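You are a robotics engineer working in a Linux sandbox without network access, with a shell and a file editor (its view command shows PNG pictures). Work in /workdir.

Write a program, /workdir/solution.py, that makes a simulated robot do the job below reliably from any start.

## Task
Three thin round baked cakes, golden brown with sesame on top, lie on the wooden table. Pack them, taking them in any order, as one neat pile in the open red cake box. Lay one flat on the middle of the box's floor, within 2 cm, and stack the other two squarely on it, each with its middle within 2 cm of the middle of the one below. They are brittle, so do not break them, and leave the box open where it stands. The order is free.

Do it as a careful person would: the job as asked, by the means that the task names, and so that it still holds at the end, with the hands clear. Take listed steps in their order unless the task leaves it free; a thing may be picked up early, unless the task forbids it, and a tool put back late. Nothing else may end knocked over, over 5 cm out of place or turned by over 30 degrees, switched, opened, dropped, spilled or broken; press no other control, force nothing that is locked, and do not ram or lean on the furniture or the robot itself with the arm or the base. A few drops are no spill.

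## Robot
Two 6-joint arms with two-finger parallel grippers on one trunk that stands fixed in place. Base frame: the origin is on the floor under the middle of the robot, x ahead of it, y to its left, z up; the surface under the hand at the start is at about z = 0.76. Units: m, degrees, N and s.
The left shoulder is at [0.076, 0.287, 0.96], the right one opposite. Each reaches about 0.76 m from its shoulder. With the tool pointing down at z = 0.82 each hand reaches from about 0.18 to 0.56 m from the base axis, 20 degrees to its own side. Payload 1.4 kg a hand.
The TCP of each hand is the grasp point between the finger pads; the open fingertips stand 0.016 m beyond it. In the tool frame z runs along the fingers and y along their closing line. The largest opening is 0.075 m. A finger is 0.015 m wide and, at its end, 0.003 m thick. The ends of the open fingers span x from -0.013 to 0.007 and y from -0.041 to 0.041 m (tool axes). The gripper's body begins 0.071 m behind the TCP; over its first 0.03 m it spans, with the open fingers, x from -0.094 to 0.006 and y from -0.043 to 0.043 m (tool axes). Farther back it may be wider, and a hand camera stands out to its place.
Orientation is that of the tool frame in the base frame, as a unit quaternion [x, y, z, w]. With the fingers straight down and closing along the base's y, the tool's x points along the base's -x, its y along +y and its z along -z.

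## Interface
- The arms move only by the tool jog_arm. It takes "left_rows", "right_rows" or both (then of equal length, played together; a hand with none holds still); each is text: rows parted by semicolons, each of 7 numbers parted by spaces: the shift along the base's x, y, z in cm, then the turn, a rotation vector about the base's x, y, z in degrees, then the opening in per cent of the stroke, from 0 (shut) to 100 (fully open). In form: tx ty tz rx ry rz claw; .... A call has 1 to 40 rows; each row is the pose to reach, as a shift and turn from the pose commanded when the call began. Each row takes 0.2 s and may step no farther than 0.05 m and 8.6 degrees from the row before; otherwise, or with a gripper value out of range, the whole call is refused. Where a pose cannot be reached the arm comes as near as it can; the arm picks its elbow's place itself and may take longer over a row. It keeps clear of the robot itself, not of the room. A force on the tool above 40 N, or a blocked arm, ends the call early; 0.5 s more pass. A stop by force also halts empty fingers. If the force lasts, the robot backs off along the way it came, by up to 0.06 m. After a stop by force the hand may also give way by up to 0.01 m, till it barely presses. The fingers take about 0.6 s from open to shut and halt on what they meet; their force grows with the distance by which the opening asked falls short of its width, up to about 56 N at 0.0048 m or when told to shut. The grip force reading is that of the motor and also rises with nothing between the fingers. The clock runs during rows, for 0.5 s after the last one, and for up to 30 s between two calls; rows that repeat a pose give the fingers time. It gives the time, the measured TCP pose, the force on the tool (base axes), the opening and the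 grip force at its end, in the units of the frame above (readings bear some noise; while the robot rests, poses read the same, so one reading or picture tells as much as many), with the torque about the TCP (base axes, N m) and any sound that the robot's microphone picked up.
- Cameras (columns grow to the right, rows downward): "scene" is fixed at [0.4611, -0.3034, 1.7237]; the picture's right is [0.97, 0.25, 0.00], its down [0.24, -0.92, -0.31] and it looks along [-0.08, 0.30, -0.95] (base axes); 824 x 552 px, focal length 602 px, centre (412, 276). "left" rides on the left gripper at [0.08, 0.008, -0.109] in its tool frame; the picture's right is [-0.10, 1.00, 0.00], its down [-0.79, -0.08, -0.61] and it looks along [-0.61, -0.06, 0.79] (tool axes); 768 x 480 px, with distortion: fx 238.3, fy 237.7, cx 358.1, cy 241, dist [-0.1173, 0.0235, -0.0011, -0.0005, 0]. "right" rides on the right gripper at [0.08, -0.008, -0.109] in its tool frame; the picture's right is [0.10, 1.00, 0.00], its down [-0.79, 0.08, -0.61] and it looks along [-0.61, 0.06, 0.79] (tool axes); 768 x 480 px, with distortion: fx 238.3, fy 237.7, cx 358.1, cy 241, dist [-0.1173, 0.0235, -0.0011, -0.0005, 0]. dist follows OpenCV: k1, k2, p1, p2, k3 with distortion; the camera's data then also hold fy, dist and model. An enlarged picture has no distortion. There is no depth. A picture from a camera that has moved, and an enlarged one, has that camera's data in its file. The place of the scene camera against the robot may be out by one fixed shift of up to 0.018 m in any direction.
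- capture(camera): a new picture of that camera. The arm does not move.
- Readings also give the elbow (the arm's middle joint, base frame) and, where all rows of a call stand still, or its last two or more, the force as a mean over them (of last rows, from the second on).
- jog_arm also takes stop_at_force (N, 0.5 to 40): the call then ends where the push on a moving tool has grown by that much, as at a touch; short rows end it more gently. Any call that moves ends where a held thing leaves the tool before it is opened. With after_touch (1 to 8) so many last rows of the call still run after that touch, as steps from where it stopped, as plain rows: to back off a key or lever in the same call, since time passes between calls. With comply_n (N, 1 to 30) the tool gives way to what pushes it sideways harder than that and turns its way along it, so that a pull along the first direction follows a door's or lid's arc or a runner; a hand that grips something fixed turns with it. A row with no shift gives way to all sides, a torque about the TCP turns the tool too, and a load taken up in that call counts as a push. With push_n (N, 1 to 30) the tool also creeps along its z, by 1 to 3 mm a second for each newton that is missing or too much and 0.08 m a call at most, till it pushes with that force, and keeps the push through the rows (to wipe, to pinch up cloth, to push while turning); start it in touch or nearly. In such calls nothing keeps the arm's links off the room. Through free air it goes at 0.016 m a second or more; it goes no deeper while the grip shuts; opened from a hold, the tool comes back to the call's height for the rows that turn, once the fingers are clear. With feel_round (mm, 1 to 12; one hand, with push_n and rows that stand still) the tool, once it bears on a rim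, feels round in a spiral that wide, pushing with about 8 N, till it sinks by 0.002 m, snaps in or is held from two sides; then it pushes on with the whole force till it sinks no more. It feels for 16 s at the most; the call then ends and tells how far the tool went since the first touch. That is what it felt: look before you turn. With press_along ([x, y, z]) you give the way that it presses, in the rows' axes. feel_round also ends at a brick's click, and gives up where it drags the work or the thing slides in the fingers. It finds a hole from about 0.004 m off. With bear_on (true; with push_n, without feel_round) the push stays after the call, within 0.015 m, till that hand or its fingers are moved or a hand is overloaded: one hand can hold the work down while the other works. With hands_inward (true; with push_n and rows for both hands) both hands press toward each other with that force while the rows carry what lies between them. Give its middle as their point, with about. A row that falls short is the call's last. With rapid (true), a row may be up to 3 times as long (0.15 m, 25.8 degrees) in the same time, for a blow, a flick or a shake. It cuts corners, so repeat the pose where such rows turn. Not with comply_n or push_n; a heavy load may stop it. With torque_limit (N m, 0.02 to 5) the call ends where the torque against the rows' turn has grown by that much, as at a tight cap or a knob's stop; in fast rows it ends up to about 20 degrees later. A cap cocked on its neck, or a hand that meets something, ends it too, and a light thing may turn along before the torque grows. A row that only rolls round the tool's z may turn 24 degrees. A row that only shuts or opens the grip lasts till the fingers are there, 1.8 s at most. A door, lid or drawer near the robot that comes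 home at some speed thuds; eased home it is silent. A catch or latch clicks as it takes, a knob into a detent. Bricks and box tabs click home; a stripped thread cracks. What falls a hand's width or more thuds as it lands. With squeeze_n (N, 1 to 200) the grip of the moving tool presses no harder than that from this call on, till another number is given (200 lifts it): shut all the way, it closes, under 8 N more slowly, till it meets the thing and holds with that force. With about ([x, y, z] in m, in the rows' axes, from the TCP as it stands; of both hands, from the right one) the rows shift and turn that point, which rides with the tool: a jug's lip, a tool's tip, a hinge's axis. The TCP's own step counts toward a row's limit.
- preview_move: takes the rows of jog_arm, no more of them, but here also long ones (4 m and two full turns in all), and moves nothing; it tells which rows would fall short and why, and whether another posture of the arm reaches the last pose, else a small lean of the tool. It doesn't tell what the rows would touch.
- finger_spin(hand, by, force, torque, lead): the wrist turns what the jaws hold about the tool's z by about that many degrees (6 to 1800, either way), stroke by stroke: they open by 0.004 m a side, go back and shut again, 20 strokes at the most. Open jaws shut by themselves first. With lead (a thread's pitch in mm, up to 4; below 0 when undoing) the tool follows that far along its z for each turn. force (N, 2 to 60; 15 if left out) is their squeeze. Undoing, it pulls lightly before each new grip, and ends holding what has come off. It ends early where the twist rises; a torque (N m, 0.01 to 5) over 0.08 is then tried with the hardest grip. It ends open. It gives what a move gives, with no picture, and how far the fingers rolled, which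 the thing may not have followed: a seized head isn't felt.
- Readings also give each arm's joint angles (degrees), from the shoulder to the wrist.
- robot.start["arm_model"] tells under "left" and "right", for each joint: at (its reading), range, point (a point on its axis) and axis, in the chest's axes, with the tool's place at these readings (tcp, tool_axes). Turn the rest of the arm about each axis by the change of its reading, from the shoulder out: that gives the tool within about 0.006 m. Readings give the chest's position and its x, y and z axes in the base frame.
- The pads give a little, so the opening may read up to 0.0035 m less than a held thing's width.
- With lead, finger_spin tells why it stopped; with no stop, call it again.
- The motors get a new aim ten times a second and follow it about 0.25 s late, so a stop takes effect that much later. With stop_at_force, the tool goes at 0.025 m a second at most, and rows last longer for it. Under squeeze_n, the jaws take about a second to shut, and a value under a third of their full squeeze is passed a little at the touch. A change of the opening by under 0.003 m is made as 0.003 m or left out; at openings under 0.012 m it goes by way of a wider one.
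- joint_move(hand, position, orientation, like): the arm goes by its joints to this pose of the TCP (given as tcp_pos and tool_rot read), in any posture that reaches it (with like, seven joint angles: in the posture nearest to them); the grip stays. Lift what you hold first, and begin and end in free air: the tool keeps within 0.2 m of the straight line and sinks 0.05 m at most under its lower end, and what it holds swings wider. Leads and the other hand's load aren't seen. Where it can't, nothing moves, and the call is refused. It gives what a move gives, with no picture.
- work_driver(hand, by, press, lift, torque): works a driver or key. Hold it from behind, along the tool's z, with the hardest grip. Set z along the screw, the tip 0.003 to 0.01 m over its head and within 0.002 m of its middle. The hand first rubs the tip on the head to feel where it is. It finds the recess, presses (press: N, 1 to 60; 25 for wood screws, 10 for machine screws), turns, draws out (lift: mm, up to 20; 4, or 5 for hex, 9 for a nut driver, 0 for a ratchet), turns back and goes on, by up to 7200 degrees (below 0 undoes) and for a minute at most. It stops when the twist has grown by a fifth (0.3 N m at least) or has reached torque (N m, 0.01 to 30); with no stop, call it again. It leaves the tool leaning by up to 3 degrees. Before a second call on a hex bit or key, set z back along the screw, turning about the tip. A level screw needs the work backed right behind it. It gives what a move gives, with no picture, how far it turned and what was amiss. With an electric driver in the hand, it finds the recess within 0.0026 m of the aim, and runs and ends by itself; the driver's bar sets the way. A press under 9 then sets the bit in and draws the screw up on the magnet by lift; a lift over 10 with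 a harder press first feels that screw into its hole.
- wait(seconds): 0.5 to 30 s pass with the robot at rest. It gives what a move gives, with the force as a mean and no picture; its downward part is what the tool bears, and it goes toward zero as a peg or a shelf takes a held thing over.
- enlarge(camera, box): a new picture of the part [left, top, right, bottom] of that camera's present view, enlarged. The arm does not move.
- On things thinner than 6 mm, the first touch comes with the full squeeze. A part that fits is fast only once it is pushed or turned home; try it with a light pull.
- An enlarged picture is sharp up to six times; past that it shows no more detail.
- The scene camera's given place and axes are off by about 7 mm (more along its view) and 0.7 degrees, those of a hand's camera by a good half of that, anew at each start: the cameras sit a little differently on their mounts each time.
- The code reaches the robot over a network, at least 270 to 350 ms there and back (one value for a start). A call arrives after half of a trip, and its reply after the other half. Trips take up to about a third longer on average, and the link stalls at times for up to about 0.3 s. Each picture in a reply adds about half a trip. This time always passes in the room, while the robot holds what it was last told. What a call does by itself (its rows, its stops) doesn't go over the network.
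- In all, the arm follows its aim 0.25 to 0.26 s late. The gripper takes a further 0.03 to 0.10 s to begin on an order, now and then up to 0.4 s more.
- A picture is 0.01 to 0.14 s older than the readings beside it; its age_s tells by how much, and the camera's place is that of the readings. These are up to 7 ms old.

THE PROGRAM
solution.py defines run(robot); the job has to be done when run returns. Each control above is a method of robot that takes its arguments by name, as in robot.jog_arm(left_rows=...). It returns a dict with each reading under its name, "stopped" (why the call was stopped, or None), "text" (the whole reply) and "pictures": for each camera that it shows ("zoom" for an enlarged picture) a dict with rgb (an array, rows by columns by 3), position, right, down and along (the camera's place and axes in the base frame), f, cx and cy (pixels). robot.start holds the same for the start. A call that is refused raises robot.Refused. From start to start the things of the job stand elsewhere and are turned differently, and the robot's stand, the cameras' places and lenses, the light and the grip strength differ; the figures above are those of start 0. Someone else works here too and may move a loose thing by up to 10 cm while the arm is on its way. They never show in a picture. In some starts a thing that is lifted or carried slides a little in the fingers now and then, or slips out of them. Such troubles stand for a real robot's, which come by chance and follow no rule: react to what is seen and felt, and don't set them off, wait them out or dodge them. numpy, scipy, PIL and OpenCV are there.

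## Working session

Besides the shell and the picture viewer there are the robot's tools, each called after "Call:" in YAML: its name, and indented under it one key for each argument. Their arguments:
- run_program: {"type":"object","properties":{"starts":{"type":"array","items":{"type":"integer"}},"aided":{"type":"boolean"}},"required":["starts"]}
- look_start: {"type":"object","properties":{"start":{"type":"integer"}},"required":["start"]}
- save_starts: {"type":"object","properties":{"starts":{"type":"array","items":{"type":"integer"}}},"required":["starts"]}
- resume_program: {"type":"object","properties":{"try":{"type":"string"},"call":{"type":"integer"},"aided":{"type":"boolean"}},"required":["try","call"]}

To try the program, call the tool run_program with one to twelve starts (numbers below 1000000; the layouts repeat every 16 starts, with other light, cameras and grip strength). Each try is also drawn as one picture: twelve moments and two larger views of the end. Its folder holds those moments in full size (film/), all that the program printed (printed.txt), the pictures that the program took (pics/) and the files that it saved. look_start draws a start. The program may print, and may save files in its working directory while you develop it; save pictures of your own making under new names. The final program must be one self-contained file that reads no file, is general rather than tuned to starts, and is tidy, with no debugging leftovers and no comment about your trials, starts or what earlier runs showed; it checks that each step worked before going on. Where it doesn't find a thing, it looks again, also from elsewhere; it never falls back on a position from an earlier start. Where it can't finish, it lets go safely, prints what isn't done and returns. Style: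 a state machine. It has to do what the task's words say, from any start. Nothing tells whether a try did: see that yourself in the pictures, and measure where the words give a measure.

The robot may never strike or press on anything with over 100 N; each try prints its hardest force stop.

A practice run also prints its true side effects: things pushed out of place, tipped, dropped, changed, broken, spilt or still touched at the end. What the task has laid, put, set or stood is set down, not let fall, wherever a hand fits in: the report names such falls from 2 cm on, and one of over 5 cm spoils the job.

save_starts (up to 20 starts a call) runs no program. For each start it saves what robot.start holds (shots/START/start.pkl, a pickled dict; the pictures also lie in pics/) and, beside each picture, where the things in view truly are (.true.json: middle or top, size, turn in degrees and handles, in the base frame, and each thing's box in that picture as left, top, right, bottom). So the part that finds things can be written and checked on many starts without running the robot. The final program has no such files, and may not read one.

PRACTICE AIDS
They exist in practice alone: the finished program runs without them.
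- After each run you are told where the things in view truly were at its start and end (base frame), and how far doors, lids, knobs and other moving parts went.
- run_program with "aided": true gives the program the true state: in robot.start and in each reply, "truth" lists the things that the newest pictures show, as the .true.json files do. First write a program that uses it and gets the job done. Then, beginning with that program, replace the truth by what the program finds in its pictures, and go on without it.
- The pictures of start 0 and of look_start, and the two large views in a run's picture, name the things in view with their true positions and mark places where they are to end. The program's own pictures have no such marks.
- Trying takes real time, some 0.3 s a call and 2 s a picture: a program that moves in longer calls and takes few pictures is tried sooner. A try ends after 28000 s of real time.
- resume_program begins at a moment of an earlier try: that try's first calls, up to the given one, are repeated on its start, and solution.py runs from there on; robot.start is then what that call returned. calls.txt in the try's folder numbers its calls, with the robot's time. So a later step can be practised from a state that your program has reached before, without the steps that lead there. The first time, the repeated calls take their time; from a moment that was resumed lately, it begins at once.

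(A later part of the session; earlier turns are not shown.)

View /workdir/pics/m0.png

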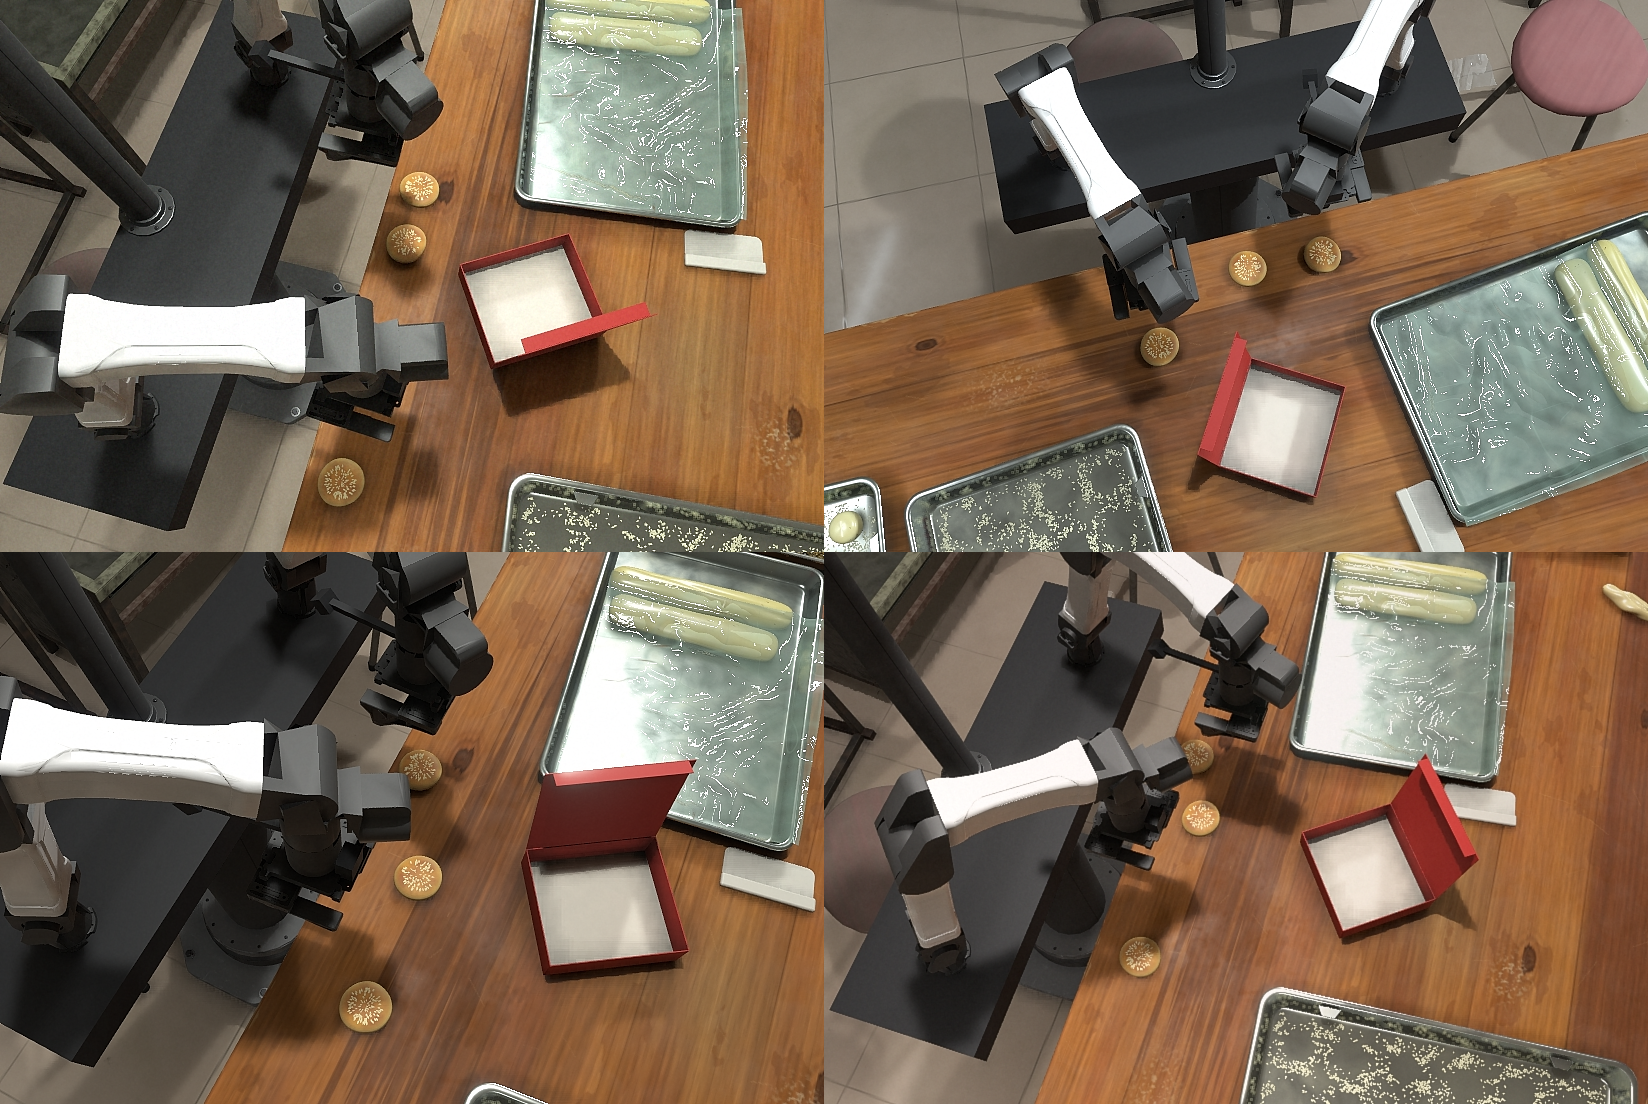

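View /workdir/pics/m1.png

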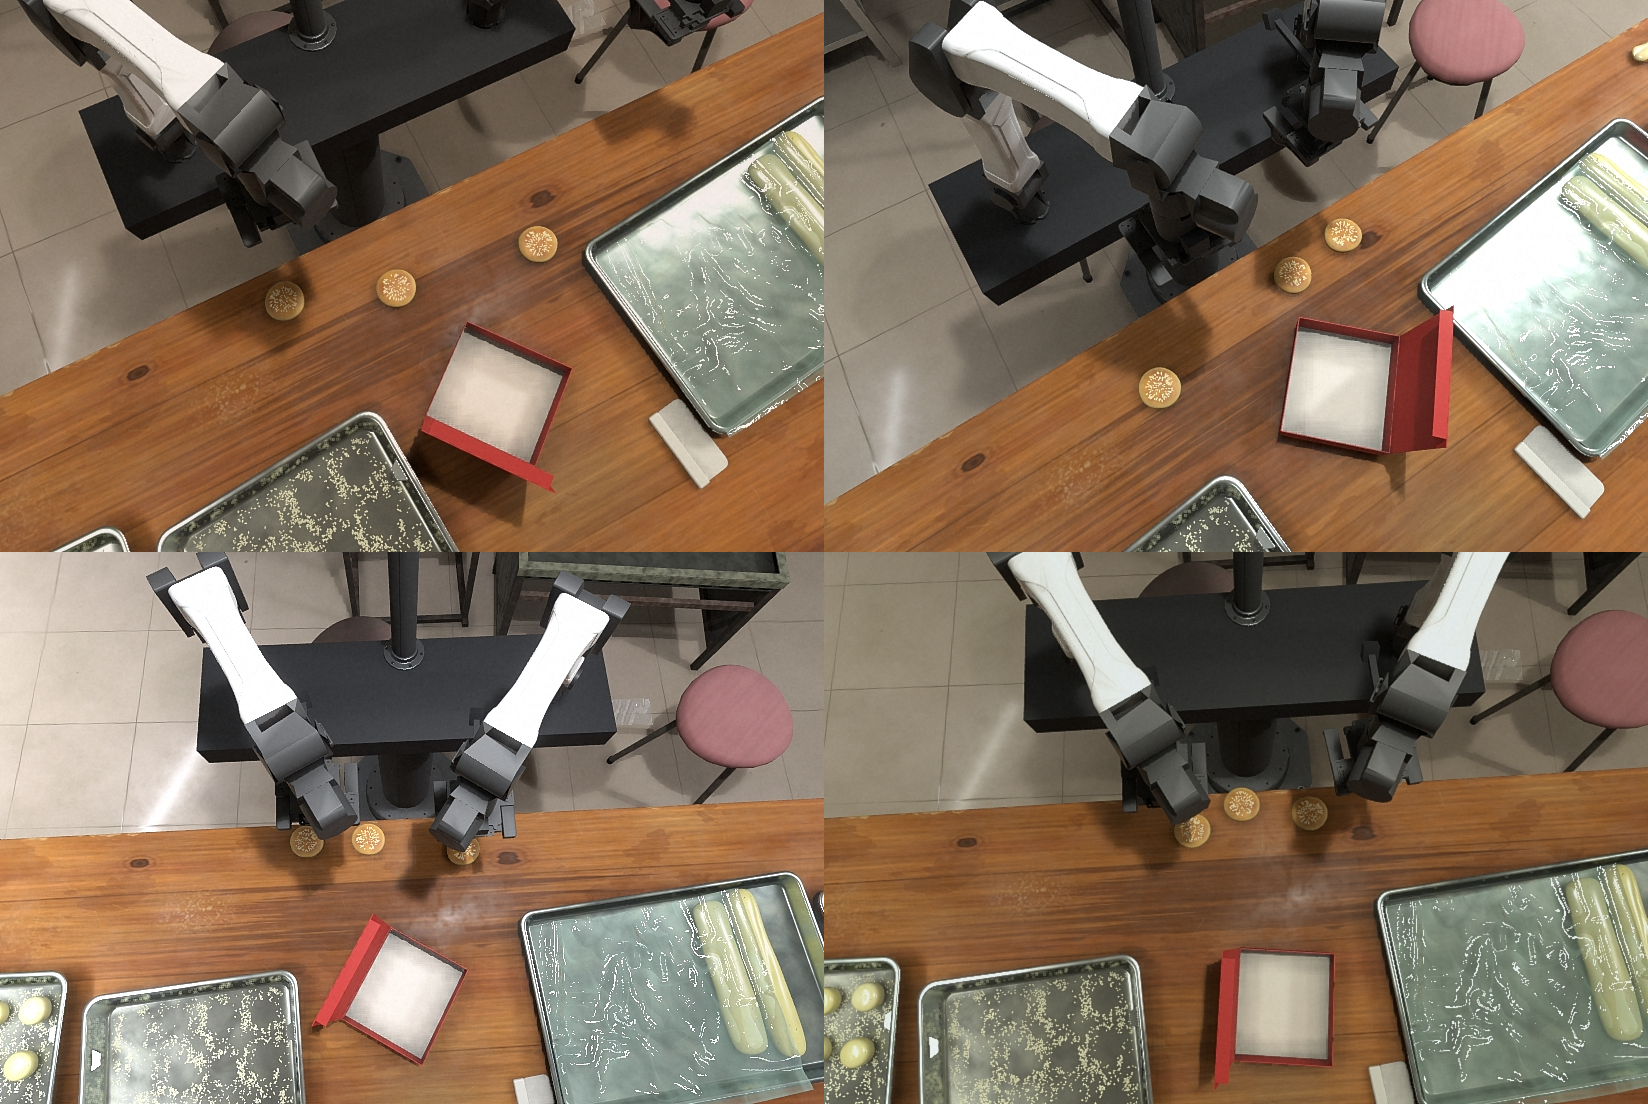

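View /workdir/pics/m2.png

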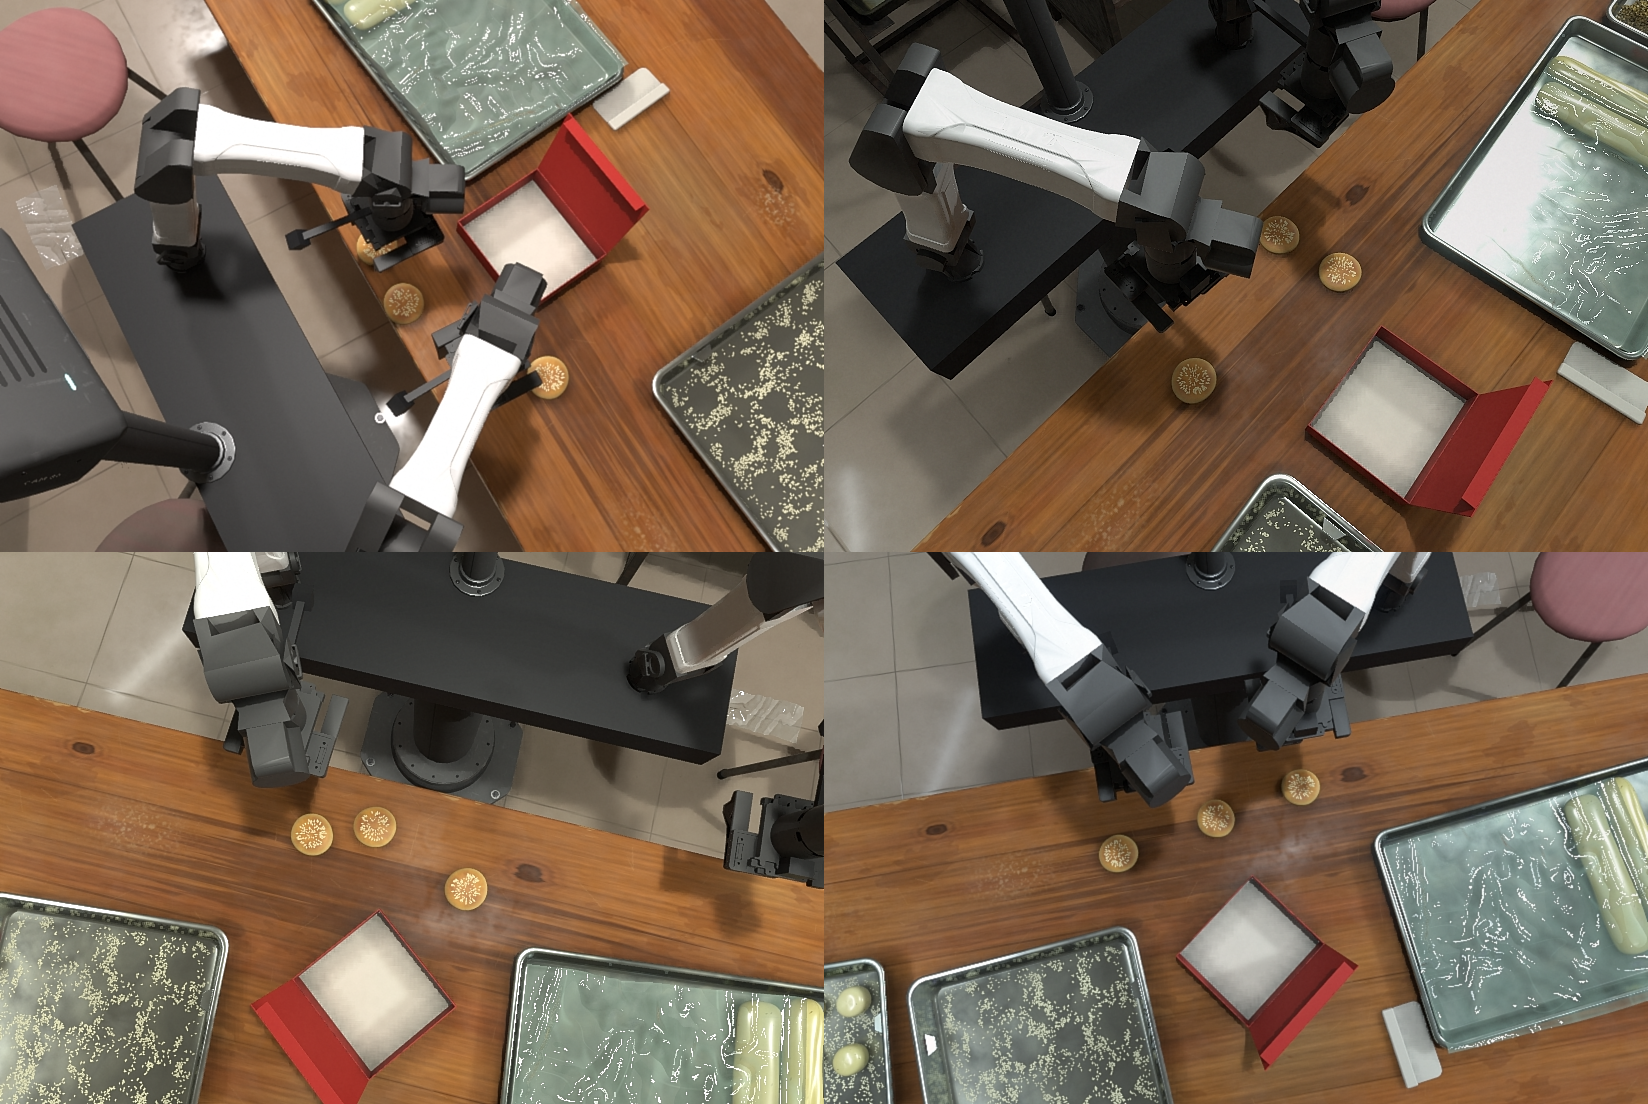

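View /workdir/pics/m3.png

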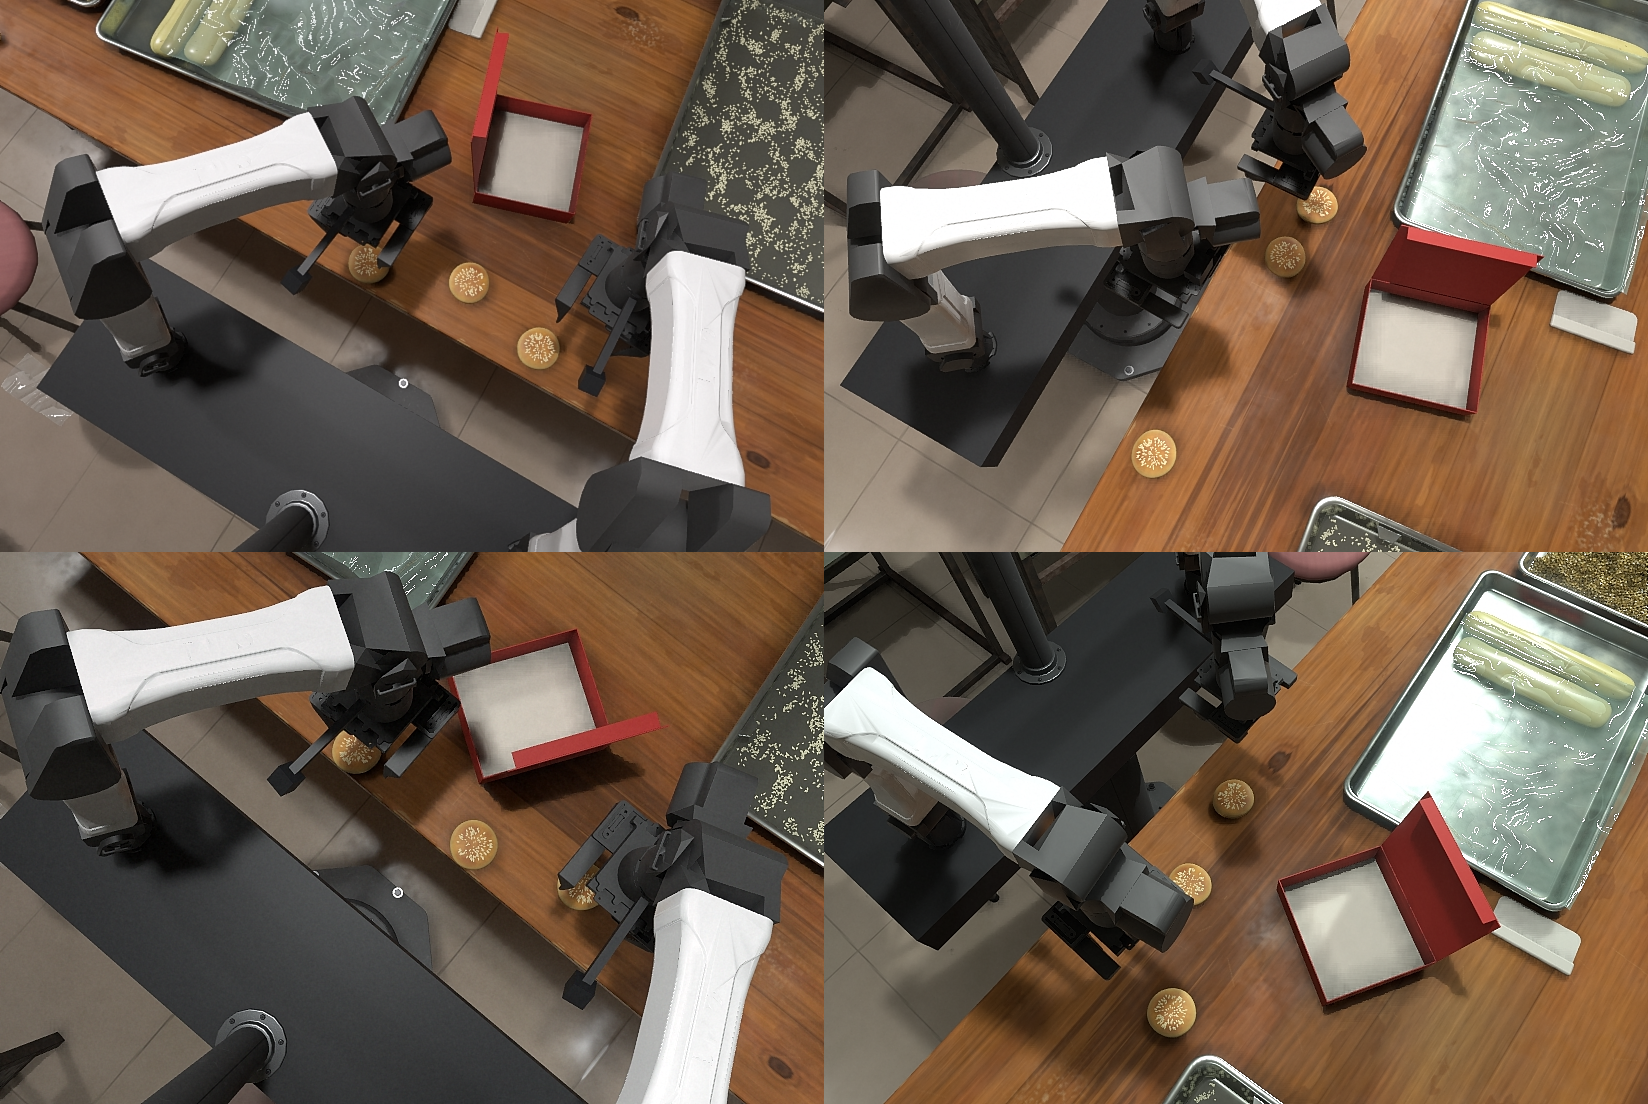

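```bash
mkdir -p /workdir/dev; cd /workdir/dev; cat > kin.py <<'EOF'
import numpy as np, pickle, json
from scipy.spatial.transform import Rotation as Rot
J=[0,1,3,4,5,6]
class Arm:
    def __init__(s,start,side):
        m=start['arm_model'][side]
        C=np.array(start['chest axes']).T; c=np.array(start['chest position'])
        s.at=np.radians(np.array(m['at'])[J]); s.rng=np.radians(np.array(m['range'])[J])
        s.pt=np.array(m['point'])[J]@C.T+c; ax=np.array(m['axis'])[J]@C.T; s.ax=ax/np.linalg.norm(ax,axis=1)[:,None]
        s.tcp=C@np.array(m['tcp'])+c; s.R=Rot.from_matrix(C@np.array(m['tool_axes']).T).as_matrix()
    def fk(s,q,full=False):
        R=np.eye(3); t=np.zeros(3); P=[];A=[]
        for i in range(6):
            P.append(R@s.pt[i]+t); A.append(R@s.ax[i])
            Q=Rot.from_rotvec(s.ax[i]*(q[i]-s.at[i])).as_matrix()
            t=t+R@(s.pt[i]-Q@s.pt[i]); R=R@Q
        p=R@s.tcp+t; Rt=R@s.R
        if full: return p,Rt,np.array(P),np.array(A)
        return p,Rt
    def ik(s,p,R,q0=None,it=80):
        q=(s.at if q0 is None else q0).copy()
        for _ in range(it):
            pp,RR,P,A=s.fk(q,True)
            e=np.r_[p-pp,0.2*Rot.from_matrix(R@RR.T).as_rotvec()]
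            if np.linalg.norm(e)<1e-5: break
            Jm=np.vstack([np.cross(A,pp-P).T,0.2*A.T])
            dq=Jm.T@np.linalg.solve(Jm@Jm.T+1e-4*np.eye(6),e)
            dq*=min(1,0.3/np.abs(dq).max())
            q=np.clip(q+dq,s.rng[:,0],s.rng[:,1]); q[2]=max(q[2],np.radians(15))
        return q,np.linalg.norm(e)
def tool(yaw,tilt):
    R0=np.diag([-1.,1,-1])
    return Rot.from_euler('z',yaw,degrees=True).as_matrix()@Rot.from_euler('y',-tilt,degrees=True).as_matrix()@R0
def load(s):
    return pickle.load(open(f'/workdir/shots/{s}/start.pkl','rb'))
def truth(s,c='scene'):
    return json.load(open(f'/workdir/shots/{s}/pics/000_{c}.true.json'))['things']
EOF
cat > t1.py <<'EOF'
from kin import *
import cv2
d=load(0); a=Arm(d,'left')
print(a.fk(a.at))
for tilt in [0,20,30,35,40,45,50,55,60]:
    out=[]
    for yaw in [0,20,40,60]:
        ok=[];q=None
        for r in np.arange(0.2,0.8,0.005):
            q,e=a.ik(np.array([0.06+r,0.3,0.778]),tool(yaw,tilt),q)
            if e<5e-4: ok.append(r)
        out.append((yaw,round(min(ok),3),round(max(ok),3)) if ok else None)
    t=np.radians(tilt)
    print(tilt,[tuple(map(float,o)) if o else None for o in out],'cam h',round(0.109*np.cos(t)-0.08*np.sin(t),3),'back',round(0.109*np.sin(t)+0.08*np.cos(t),3))
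def proj(p,P):
    M=np.array([p['right'],p['down'],p['along']]); X=(P-p['position'])@M.T
    K=np.array([[p['f'],0,p['cx']],[0,p.get('fy',p['f']),p['cy']],[0,0,1]])
    return cv2.projectPoints(X,np.zeros(3),np.zeros(3),K,np.array(p.get('dist',np.zeros(5))))[0][:,0]
for s in range(16):
    d=load(s)
    for c in ['scene','left','right']:
        p=d['pictures'][c]; o=[]
        for th in truth(s,c):
            if th['name']=='baked cake':
                u=proj(p,np.array([th['centre']]))[0]; b=th['box']
                o.append(np.round([(b[0]+b[2])/2-u[0],(b[1]+b[3])/2-u[1]]).tolist())
        print(s,c,o,end=' | ')
    print()
EOF
python3 t1.py
```

```text
(array([0.25162174, 0.1086497 , 1.0221    ]), array([[-0.99998012,  0.00117845,  0.00619395],
       [ 0.00112142,  0.99995701, -0.00920423],
       [-0.00620453, -0.0091971 , -0.99993846]]))
0 [(0.0, 0.2, 0.485), (20.0, 0.2, 0.49), (40.0, 0.2, 0.495), (60.0, 0.2, 0.505)] cam h 0.109 back 0.08
20 [(0.0, 0.2, 0.57), (20.0, 0.2, 0.57), (40.0, 0.2, 0.56), (60.0, 0.2, 0.55)] cam h 0.075 back 0.112
30 [(0.0, 0.2, 0.615), (20.0, 0.2, 0.61), (40.0, 0.2, 0.595), (60.0, 0.2, 0.57)] cam h 0.054 back 0.124
35 [(0.0, 0.2, 0.635), (20.0, 0.2, 0.63), (40.0, 0.2, 0.61), (60.0, 0.2, 0.58)] cam h 0.043 back 0.128
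40 [(0.0, 0.225, 0.655), (20.0, 0.21, 0.645), (40.0, 0.2, 0.625), (60.0, 0.2, 0.59)] cam h 0.032 back 0.131
45 [(0.0, 0.245, 0.67), (20.0, 0.23, 0.665), (40.0, 0.2, 0.64), (60.0, 0.2, 0.595)] cam h 0.021 back 0.134
50 [(0.0, 0.265, 0.69), (20.0, 0.25, 0.68), (40.0, 0.2, 0.655), (60.0, 0.2, 0.605)] cam h 0.009 back 0.135
55 [(0.0, 0.28, 0.705), (20.0, 0.265, 0.695), (40.0, 0.2, 0.665), (60.0, 0.2, 0.615)] cam h -0.003 back 0.135
60 [(0.0, 0.29, 0.72), (20.0, 0.275, 0.71), (40.0, 0.205, 0.68), (60.0, 0.2, 0.62)] cam h -0.015 back 0.134
0 scene [[-5.0, 14.0], [-4.0, 13.0], [-3.0, 15.0]] | 0 left [[-19.0, 13.0], [-17.0, 13.0], [-19.0, 11.0]] | 0 right [[11.0, -22.0], [5.0, -18.0], [-0.0, -3.0]] | 
1 scene [[-2.0, 10.0], [-3.0, 11.0], [-4.0, 12.0]] | 1 left [[-10.0, 2.0], [-10.0, 7.0], [-6.0, 12.0]] | 1 right [[5.0, -6.0], [3.0, -6.0], [0.0, -3.0]] | 
2 scene [[2.0, -1.0], [1.0, -1.0], [2.0, -3.0]] | 2 left [[2.0, -1.0], [3.0, 2.0], [3.0, 4.0]] | 2 right [[18.0, 26.0], [15.0, 11.0], [15.0, 2.0]] | 
3 scene [[-7.0, -5.0], [-9.0, -6.0], [-8.0, -8.0]] | 3 left [[-11.0, -6.0], [-6.0, -2.0], [0.0, 6.0]] | 3 right [[10.0, -9.0], [7.0, -8.0], [6.0, -5.0]] | 
4 scene [[-3.0, -5.0], [-1.0, -6.0], [-0.0, -7.0]] | 4 left [[-4.0, -11.0], [-5.0, -10.0], [-14.0, -10.0]] | 4 right [[2.0, -1.0], [0.0, 1.0], [-0.0, 2.0]] | 
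5 scene [[-10.0, -7.0], [-10.0, -7.0], [-10.0, -8.0]] | 5 left [[-9.0, 4.0], [-8.0, 2.0], [-11.0, -3.0]] | 5 right [[7.0, -7.0], [5.0, -10.0], [1.0, -14.0]] | 
6 scene [[-1.0, 7.0], [-1.0, 5.0], [-2.0, 6.0]] | 6 left [[-12.0, -6.0], [-13.0, -3.0], [-15.0, 0.0]] | 6 right [[5.0, 5.0], [5.0, 0.0], [5.0, -3.0]] | 
7 scene [[13.0, 11.0], [13.0, 10.0], [13.0, 10.0]] | 7 left [[-4.0, -8.0], [-5.0, -17.0], [-10.0, -22.0]] | 7 right [[9.0, 1.0], [9.0, -0.0], [8.0, -0.0]] | 
8 scene [[-1.0, 3.0], [-2.0, -0.0], [-3.0, -1.0]] | 8 left [[-4.0, -7.0], [-4.0, -3.0], [1.0, 3.0]] | 8 right [[9.0, -10.0], [5.0, -7.0], [6.0, -1.0]] | 
9 scene [[12.0, 1.0], [13.0, 2.0], [12.0, 3.0]] | 9 left [[-6.0, 4.0], [-8.0, 6.0], [-8.0, 2.0]] | 9 right [[24.0, 8.0], [25.0, 11.0], [22.0, 13.0]] | 
10 scene [[0.0, 11.0], [0.0, 9.0], [-0.0, 8.0]] | 10 left [[-1.0, -4.0], [-4.0, -6.0], [-6.0, -6.0]] | 10 right [[11.0, -6.0], [10.0, -4.0], [10.0, -2.0]] | 
11 scene [[-2.0, -13.0], [-3.0, -13.0], [-4.0, -13.0]] | 11 left [[-5.0, -4.0], [-3.0, -2.0], [-3.0, 2.0]] | 11 right [[-4.0, -2.0], [-3.0, -4.0], [-5.0, -5.0]] | 
12 scene [[6.0, 1.0], [7.0, 1.0], [9.0, 2.0]] | 12 left [[-1.0, -7.0], [3.0, -3.0], [5.0, 3.0]] | 12 right [[14.0, -7.0], [11.0, 4.0], [9.0, 14.0]] | 
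13 scene [[-8.0, 1.0], [-9.0, 1.0], [-9.0, -3.0]] | 13 left [[-7.0, -7.0], [-7.0, -5.0], [-13.0, -0.0]] | 13 right [[17.0, 3.0], [15.0, 3.0], [15.0, 3.0]] | 
14 scene [[-7.0, 9.0], [-7.0, 8.0], [-11.0, 11.0]] | 14 left [[-1.0, -2.0], [-3.0, -3.0], [-2.0, -2.0]] | 14 right [[3.0, -3.0], [3.0, -1.0], [4.0, -1.0]] | 
15 scene [[-1.0, 0.0], [-2.0, 1.0], [-6.0, 5.0]] | 15 left [[-24.0, 2.0], [-23.0, 9.0], [-22.0, 15.0]] | 15 right [[9.0, -5.0], [6.0, -1.0], [7.0, 4.0]] | 
```

```bash
cd /workdir; cat > dev/lib0.py <<'EOF'
import numpy as np, cv2, pickle
from scipy.spatial.transform import Rotation as Rot
def tool(yaw,tilt):
    return Rot.from_euler('z',yaw,degrees=True)*Rot.from_euler('y',-tilt,degrees=True)*Rot.from_quat([0,1,0,0])
class H:
    def __init__(s,robot,side):
        s.r=robot; s.side=side; s.last=robot.start
        s.p=np.array(robot.start[side+'_tcp_pos']); s.R=Rot.from_quat(robot.start[side+'_tool_rot']); s.g=100
    def go(s,p=None,R=None,g=None,step=0.03,hold=0,verbose=False,**kw):
        p=s.p if p is None else np.array(p,float); R=s.R if R is None else R; g=s.g if g is None else g
        dp=p-s.p; rv=(R*s.R.inv()).as_rotvec(degrees=True)
        n=int(max(1,np.ceil(np.linalg.norm(dp)/step),np.ceil(np.linalg.norm(rv)/6)))
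        rows=[np.r_[dp*100*k/n,rv*k/n,g] for k in list(range(1,n+1))+[n]*hold]
        o=s.r.jog_arm(**{s.side+'_rows':';'.join(' '.join('%.3f'%v for v in r) for r in rows)},**kw)
        s.p=p; s.R=R; s.g=g; s.last=o
        if o['stopped']:
            s.p=np.array(o[s.side+'_tcp_pos'])
        m=np.array(o[s.side+'_tcp_pos']); e=(Rot.from_quat(o[s.side+'_tool_rot'])*R.inv()).as_rotvec(degrees=True)
        print('t',o['t'],s.side,'cmd',np.round(p,4),'meas',m,'rerr',np.round(e,1),'F',o[s.side+'_ft_force'],'w',o[s.side+'_gripper_width'],o[s.side+'_finger_force'],'stop',o['stopped'],list(o.get('pictures',{})))
        if verbose: print(o['text'])
        return o
EOF
cat dev/lib0.py > solution.py; cat >> solution.py <<'EOF'
def run(robot):
    h=H(robot,'right')
    h.go([0.45,-0.27,0.92],tool(0,45),verbose=True)
    robot.capture(camera='scene')
    o=robot.enlarge(camera='scene',box=[150,300,520,552]); print(o['text'])
    h.go([0.56,-0.22,0.83])
    h.go([0.56,-0.22,0.80])
    o=h.go([0.56,-0.22,0.76],stop_at_force=8,step=0.003,verbose=True)
    o=robot.wait(seconds=0.5); print(o['text'])
    o=robot.enlarge(camera='scene',box=[200,250,600,520])
    h.go([0.56,-0.22,0.86],verbose=True)
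    h.go([0.60,-0.22,0.86],tool(0,65))
    h.go([0.60,-0.22,0.84])
    o=h.go([0.60,-0.22,0.76],stop_at_force=8,step=0.003,verbose=True)
    o=robot.enlarge(camera='scene',box=[200,250,600,520])
    h.go([0.56,-0.22,0.9])
EOF
```

```text
(no output)
```

Call:
run_program:
  starts: [0]
  aided: true

```text
start 0: the program ran to its end; ended at 24 s after 14 calls; force stops 0; side effects: none; picture: runs/002_start0/film.png
truly, at the start (base frame, m): baked cake middle [0.354, 0.189, 0.768], turned -10.0 degrees; cake box top [0.581, 0.028, 0.761], turned -149.0 degrees; baked cake middle [0.357, 0.083, 0.768], turned -22.0 degrees; baked cake middle [0.359, -0.318, 0.768], turned -102.0 degrees; cake box lid middle [0.631, -0.056, 0.903], turned to 98.1 degrees (shut 0.0, open 105.0); cake box middle [0.581, 0.028, 0.785], turned -149.0 degrees
truly, at the end (base frame, m): baked cake middle [0.354, 0.189, 0.768], turned -10.0 degrees; cake box top [0.581, 0.028, 0.761], turned -149.0 degrees; baked cake middle [0.357, 0.083, 0.768], turned -22.0 degrees; baked cake middle [0.359, -0.318, 0.768], turned -102.0 degrees; cake box lid middle [0.631, -0.056, 0.903], turned to 98.1 degrees (shut 0.0, open 105.0); cake box middle [0.581, 0.028, 0.785], turned -149.0 degrees; steel tray middle [0.912, -0.415, 0.783], turned -86.0 degrees
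truly, parts that move: cake box lid turns from 0 (shut) to 105 (open) degrees: 98.1 at the start, 98.1 to 98.1 on the way, 98.1 at the end
0.22  0.86] meas [ 0.5576 -0.2211  0.8514] rerr [-0.2  0.7  0.2] F [1.7, 0.5, -2.5] w 0.075 0.0 stop None []
t: 13.7
left_tcp_pos: [0.2515, 0.1088, 1.022]
left_tool_rot: [0.0, 1.0, -0.004, 0.004]
left_ft_force: [-0.5, 1.2, -0.3]
left_torque: [-0.01, -0.03, -0.01]
left_gripper_width: 0.075
left_finger_force: 0.1
left_joint angles: [39.0, 6.9, 0.0, 87.6, 84.8, 89.8, 38.9]
left_elbow: [0.1, 0.2671, 1.2222]
right_tcp_pos: [0.5576, -0.2211, 0.8514]
right_tool_rot: [-0.002, 0.926, -0.001, 0.377]
right_ft_force: [1.7, 0.5, -2.5]
right_torque: [0.0, -0.1, 0.0]
right_gripper_width: 0.075
right_finger_force: 0.0
right_joint angles: [10.8, 30.6, 0.0, 104.8, 0.8, 97.5, 7.6]
right_elbow: [0.2121, -0.271, 1.1871]
right joints allow a turn about the tool's z of: [110.0, -130.0]
chest position: [0.0001, 0.0, 0.9602]
chest axes: [[1.0, 0.0, 0.0], [0.0, 1.0, 0.0], [0.0, 0.0, 1.0]]
t 15.6 right cmd [ 0.6  -0.22  0.86] meas [ 0.6016 -0.2207  0.865 ] rerr [ 0.5 -0.4  0.1] F [0.6, -0.5, 2.8] w 0.075 0.1 stop None []
t 16.6 right cmd [ 0.6  -0.22  0.84] meas [ 0.6014 -0.2195  0.8441] rerr [ 0.5 -0.4  0.1] F [1.0, -0.4, 4.5] w 0.075 0.1 stop None []
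t 21.8 right cmd [ 0.6  -0.22  0.76] meas [ 0.6154 -0.2191  0.8128] rerr [ 0.9 -5.8 -0.1] F [-0.3, 0.6, 0.6] w 0.075 0.0 stop stopped in row 21 (right hand): the force on the tool changed by as much as was asked; the commanded pose now lies on the row's line, as far along as the tool got []
t: 21.8
left_tcp_pos: [0.2515, 0.1088, 1.022]
left_tool_rot: [0.0, 1.0, -0.004, 0.004]
left_ft_force: [0.1, -0.1, 0.7]
left_torque: [0.01, 0.0, 0.0]
left_gripper_width: 0.075
left_finger_force: 0.0
left_joint angles: [39.0, 6.9, 0.0, 87.6, 84.8, 89.8, 38.9]
left_elbow: [0.1, 0.2671, 1.2222]
right_tcp_pos: [0.6154, -0.2191, 0.8128]
right_tool_rot: [0.005, 0.815, 0.006, 0.579]
right_ft_force: [-0.3, 0.6, 0.6]
right_torque: [0.02, -0.11, -0.01]
right_gripper_width: 0.075
right_finger_force: 0.0
right_joint angles: [10.9, 46.0, 0.0, 113.8, -50.2, 100.1, 4.5]
right_elbow: [0.266, -0.2599, 1.1429]
right joints allow a turn about the tool's z of: [110.0, -120.0]
chest position: [0.0001, 0.0, 0.9602]
chest axes: [[1.0, 0.0, 0.0], [0.0, 1.0, 0.0], [0.0, 0.0, 1.0]]
stopped in row 21 (right hand): the force on the tool changed by as much as was asked; the commanded pose now lies on the row's line, as far along as the tool got
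t 24.0 right cmd [ 0.56 -0.22  0.9 ] meas [ 0.5593 -0.2212  0.8951] rerr [ 0.7 -5.3  0.2] F [5.8, -0.6, -2.7] w 0.075 0.0 stop None []
```

```bash
cd /workdir/runs/002_start0; ls . pics film; cat calls.txt | cut -c1-200; grep -v "^left\|^chest" printed.txt | head -90 | cut -c1-330
```

```text
.:
calls.txt
film
film.png
pics
printed.txt
solution.py

film:
00_0s.png
01_0s.png
02_3s.png
03_3s.png
04_10s.png
05_10s.png
06_16s.png
07_16s.png
08_22s.png
09_22s.png
10_24s.png
11_24s.png

pics:
000_left.json
000_left.png
000_right.json
000_right.png
000_scene.json
000_scene.png
002_scene.json
002_scene.png
003_zoom.json
003_zoom.png
009_zoom.json
009_zoom.png
016_zoom.json
016_zoom.png
1 2.3 s jog_arm
2 2.7 s capture
3 3.1 s enlarge
4 5.4 s jog_arm
5 6.5 s jog_arm
6 10.2 s jog_arm
7 11.5 s wait
8 11.9 s enlarge
9 13.7 s jog_arm
10 15.6 s jog_arm
11 16.6 s jog_arm
12 21.8 s jog_arm
13 22.1 s enlarge
14 24.0 s jog_arm
t 2.3 right cmd [ 0.45 -0.27  0.92] meas [ 0.449  -0.2685  0.9188] rerr [ 0.   0.7 -0.1] F [1.0, 0.5, -0.1] w 0.075 0.1 stop None []
t: 2.3
right_tcp_pos: [0.449, -0.2685, 0.9188]
right_tool_rot: [0.001, 0.926, 0.0, 0.377]
right_ft_force: [1.0, 0.5, -0.1]
right_torque: [0.08, 0.06, -0.02]
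right_gripper_width: 0.075
right_finger_force: 0.1
right_joint angles: [6.0, 0.9, 0.0, 126.9, 8.1, 94.2, 4.4]
right_elbow: [0.0841, -0.2971, 1.2239]
right joints allow a turn about the tool's z of: [110.0, -120.0]
2.19 times; it has an f, cx and cy of its own
t 5.4 right cmd [ 0.56 -0.22  0.83] meas [ 0.5557 -0.2208  0.8308] rerr [0.1 0.6 0.3] F [-5.6, -2.4, 0.6] w 0.075 0.0 stop None []
t 6.5 right cmd [ 0.56 -0.22  0.8 ] meas [ 0.5619 -0.2196  0.8073] rerr [ 0.3 -0.4  0.2] F [-2.6, -0.1, 2.9] w 0.075 0.0 stop None []
t 10.2 right cmd [ 0.56 -0.22  0.76] meas [ 0.5632 -0.2191  0.7704] rerr [ 0.2 -0.8  0.2] F [0.0, -0.2, 5.7] w 0.075 0.1 stop None []
t: 10.2
right_tcp_pos: [0.5632, -0.2191, 0.7704]
right_tool_rot: [-0.001, 0.921, 0.002, 0.389]
right_ft_force: [0.0, -0.2, 5.7]
right_torque: [-0.11, 0.13, -0.01]
right_gripper_width: 0.075
right_finger_force: 0.1
right_joint angles: [10.9, 42.4, 0.0, 108.4, -16.1, 97.6, 7.6]
right_elbow: [0.2549, -0.2619, 1.1551]
right joints allow a turn about the tool's z of: [110.0, -130.0]
t: 11.5
right_tcp_pos: [0.5634, -0.2194, 0.7706]
right_tool_rot: [-0.001, 0.921, 0.002, 0.389]
right_ft_force: [-0.7, -0.8, 4.7]
right_mean force: [-1.19, -0.56, 3.98]
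right_torque: [-0.1, 0.14, -0.01]
right_gripper_width: 0.075
right_finger_force: 0.0
right_joint angles: [10.9, 42.4, 0.0, 108.4, -16.1, 97.6, 7.6]
right_elbow: [0.2539, -0.2628, 1.1551]
t 13.7 right cmd [ 0.56 -0.22  0.86] meas [ 0.5576 -0.2211  0.8514] rerr [-0.2  0.7  0.2] F [1.7, 0.5, -2.5] w 0.075 0.0 stop None []
t: 13.7
right_tcp_pos: [0.5576, -0.2211, 0.8514]
right_tool_rot: [-0.002, 0.926, -0.001, 0.377]
right_ft_force: [1.7, 0.5, -2.5]
right_torque: [0.0, -0.1, 0.0]
right_gripper_width: 0.075
right_finger_force: 0.0
right_joint angles: [10.8, 30.6, 0.0, 104.8, 0.8, 97.5, 7.6]
right_elbow: [0.2121, -0.271, 1.1871]
right joints allow a turn about the tool's z of: [110.0, -130.0]
t 15.6 right cmd [ 0.6  -0.22  0.86] meas [ 0.6016 -0.2207  0.865 ] rerr [ 0.5 -0.4  0.1] F [0.6, -0.5, 2.8] w 0.075 0.1 stop None []
t 16.6 right cmd [ 0.6  -0.22  0.84] meas [ 0.6014 -0.2195  0.8441] rerr [ 0.5 -0.4  0.1] F [1.0, -0.4, 4.5] w 0.075 0.1 stop None []
t 21.8 right cmd [ 0.6  -0.22  0.76] meas [ 0.6154 -0.2191  0.8128] rerr [ 0.9 -5.8 -0.1] F [-0.3, 0.6, 0.6] w 0.075 0.0 stop stopped in row 21 (right hand): the force on the tool changed by as much as was asked; the commanded pose now lies on the row's line, as far along as the tool got []
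t: 21.8
right_tcp_pos: [0.6154, -0.2191, 0.8128]
right_tool_rot: [0.005, 0.815, 0.006, 0.579]
right_ft_force: [-0.3, 0.6, 0.6]
right_torque: [0.02, -0.11, -0.01]
right_gripper_width: 0.075
right_finger_force: 0.0
right_joint angles: [10.9, 46.0, 0.0, 113.8, -50.2, 100.1, 4.5]
right_elbow: [0.266, -0.2599, 1.1429]
right joints allow a turn about the tool's z of: [110.0, -120.0]
stopped in row 21 (right hand): the force on the tool changed by as much as was asked; the commanded pose now lies on the row's line, as far along as the tool got
t 24.0 right cmd [ 0.56 -0.22  0.9 ] meas [ 0.5593 -0.2212  0.8951] rerr [ 0.7 -5.3  0.2] F [5.8, -0.6, -2.7] w 0.075 0.0 stop None []
```

View /workdir/runs/002_start0/film.png

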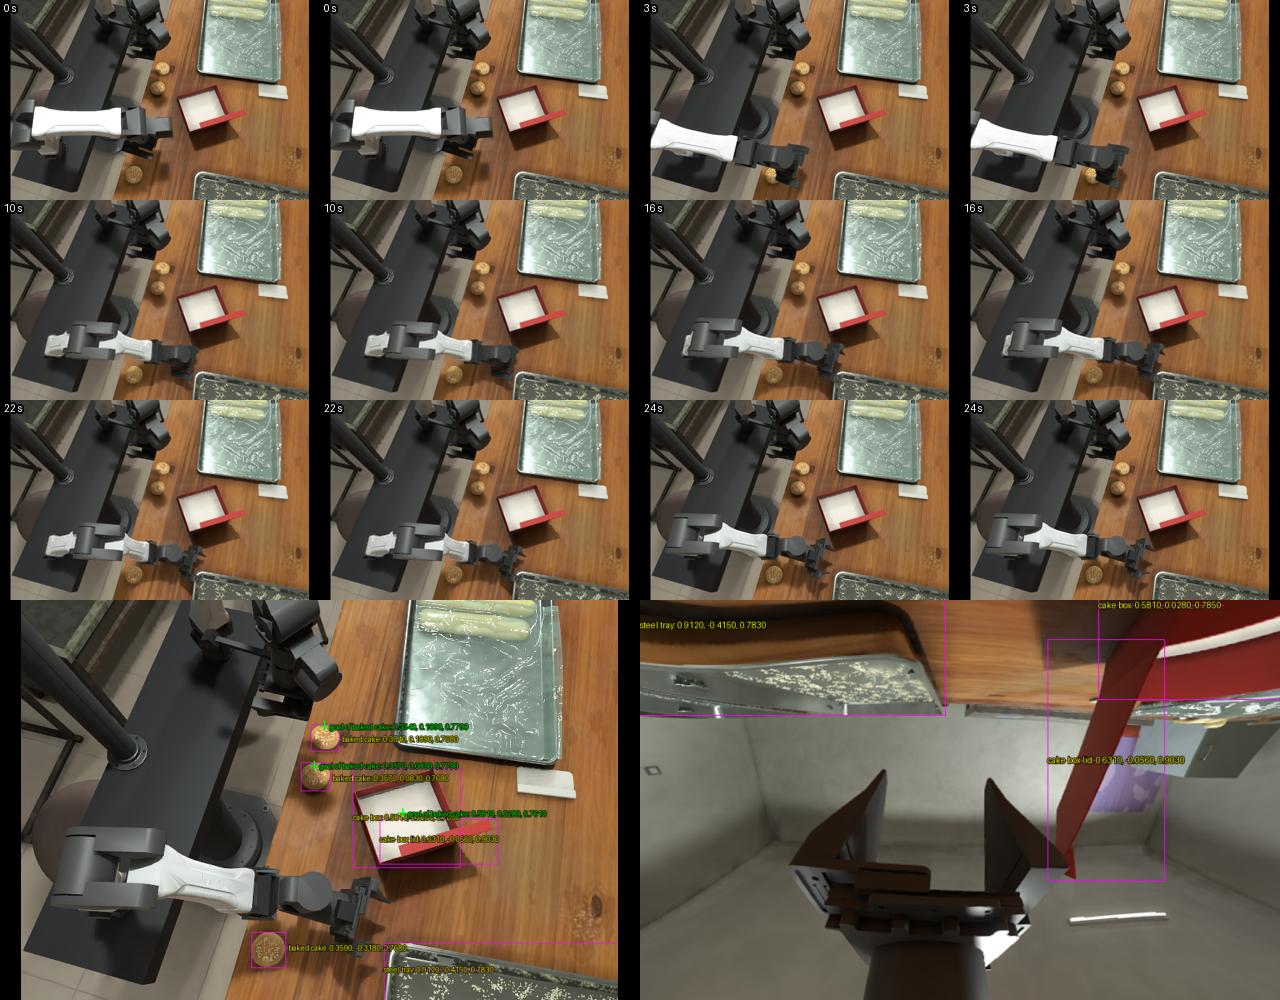

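```bash
cd /workdir; cat dev/lib0.py > solution.py; cat >> solution.py <<'EOF'
def proj(p,P):
    X=np.array([p['right'],p['down'],p['along']])@(np.array(P)-p['position'])
    return np.array([p['cx']+p['f']*X[0]/X[2],p['cy']+p['f']*X[1]/X[2]])
def zoom(robot,P,r):
    u=proj(robot.start['pictures']['scene'],P)
    return robot.enlarge(camera='scene',box=[int(max(0,u[0]-r)),int(max(0,u[1]-r*.7)),int(min(824,u[0]+r)),int(min(552,u[1]+r*.7))])
def run(robot):
    h=H(robot,'right'); l=H(robot,'left')
    zoom(robot,[0.581,0.028,0.8],130)
    zoom(robot,[0.357,0.083,0.77],69)
    # side view of the right hand from the left hand's camera
    h.go([0.42,-0.08,0.90],tool(20,45))
    zoom(robot,[0.36,-0.1,0.95],180)
    l.go([0.30,0.16,0.93],tool(-80,30))
    robot.capture(camera='left'); robot.capture(camera='right')
    robot.enlarge(camera='left',box=[180,100,560,380])
    l.go([0.30,0.20,0.85],tool(-80,45))
    robot.capture(camera='left')
    l.go([0.33,0.30,0.95],tool(0,20))
    h.go([0.43,0.0,0.90],tool(40,45))
    robot.capture(camera='right')
    h.go([0.33,-0.31,0.90],tool(0,45))
    robot.capture(camera='right')
    h.go([0.33,-0.31,0.84],tool(0,45))
    robot.capture(camera='right')
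    h.go([0.31,-0.315,0.80],tool(0,45))
    robot.capture(camera='right')
    o=robot.enlarge(camera='right',box=[230,100,500,270])
    print(o['text'],{k:v for k,v in o['pictures']['zoom'].items() if k!='rgb'},o['pictures']['zoom']['rgb'].shape)
    h.go([0.31,-0.315,0.9],tool(0,45))
EOF
```

```text
(no output)
```

Call:
run_program:
  starts: [0]
  aided: true

```text
start 0: the program ran to its end; ended at 26 s after 21 calls; force stops 0; side effects: none; picture: runs/003_start0/film.png
truly, at the start (base frame, m): baked cake middle [0.354, 0.189, 0.768], turned -10.0 degrees; cake box top [0.581, 0.028, 0.761], turned -149.0 degrees; baked cake middle [0.357, 0.083, 0.768], turned -22.0 degrees; baked cake middle [0.359, -0.318, 0.768], turned -102.0 degrees; cake box lid middle [0.631, -0.056, 0.903], turned to 98.1 degrees (shut 0.0, open 105.0); cake box middle [0.581, 0.028, 0.785], turned -149.0 degrees
truly, at the end (base frame, m): baked cake middle [0.354, 0.189, 0.768], turned -10.0 degrees; cake box top [0.581, 0.028, 0.761], turned -149.0 degrees; baked cake middle [0.357, 0.083, 0.768], turned -22.0 degrees; baked cake middle [0.359, -0.318, 0.768], turned -102.0 degrees; cake box middle [0.581, 0.028, 0.785], turned -149.0 degrees; cake box lid middle [0.631, -0.056, 0.903], turned to 98.1 degrees (shut 0.0, open 105.0); plastic sheet middle [0.708, 0.459, 0.779], its own corners [[0.493, 0.648, 0.804], [0.544, 0.225, 0.766], [0.904, 0.249, 0.801], [0.866, 0.705, 0.798]], 93% lying open
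truly, parts that move: cake box lid turns from 0 (shut) to 105 (open) degrees: 98.1 at the start, 98.1 to 98.1 on the way, 98.1 at the end
t 3.7 right cmd [ 0.42 -0.08  0.9 ] meas [ 0.4209 -0.0795  0.9064] rerr [ 0.9 -0.2  0. ] F [0.5, -0.5, 2.1] w 0.075 0.1 stop None []
t 8.1 left cmd [0.3  0.16 0.93] meas [0.3012 0.1589 0.9333] rerr [ 0.1 -0.3 -0. ] F [-1.1, -0.1, 0.3] w 0.075 0.0 stop None []
t 11.1 left cmd [0.3  0.2  0.85] meas [0.3026 0.2003 0.8528] rerr [ 0.5 -0.3  0.2] F [-0.1, -1.2, 2.0] w 0.075 0.0 stop None []
t 15.4 left cmd [0.33 0.3  0.95] meas [0.3275 0.3003 0.9488] rerr [ 0.1 -0.1 -0.3] F [-4.0, -1.1, -2.5] w 0.075 0.0 stop None []
t 17.1 right cmd [0.43 0.   0.9 ] meas [ 0.4307 -0.0031  0.902 ] rerr [ 0.3 -0.1 -0.7] F [-4.3, -4.5, -0.9] w 0.075 0.1 stop None []
t 20.7 right cmd [ 0.33 -0.31  0.9 ] meas [ 0.3344 -0.3098  0.902 ] rerr [-0.2 -0.9 -0.1] F [2.3, 1.7, 1.7] w 0.075 0.1 stop None []
t 22.7 right cmd [ 0.33 -0.31  0.84] meas [ 0.3315 -0.3095  0.8418] rerr [-0.1 -0.3  0.1] F [-0.7, 1.6, 2.6] w 0.075 0.1 stop None []
t 24.2 right cmd [ 0.31  -0.315  0.8  ] meas [ 0.3235 -0.3111  0.8261] rerr [-0.1 -0.  -0. ] F [0.3, -0.6, -2.0] w 0.075 0.1 stop None []
2.61 times; it has an f, cx and cy of its own {'position': array([ 0.1896, -0.3185,  0.8472]), 'right': array([-0.0676,  0.9951, -0.0719]), 'down': array([0.1223, 0.0798, 0.9893]), 'along': array([ 0.9902,  0.0581, -0.127 ]), 'f': 621.4, 'cx': 362.3, 'cy': 400.3, 'age_s': 0.032} (480, 768, 3)
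t 26.3 right cmd [ 0.31  -0.315  0.9  ] meas [ 0.3215 -0.3114  0.8271] rerr [-0.1  0.1 -0. ] F [-0.9, 2.1, -1.6] w 0.075 0.0 stop None []
```

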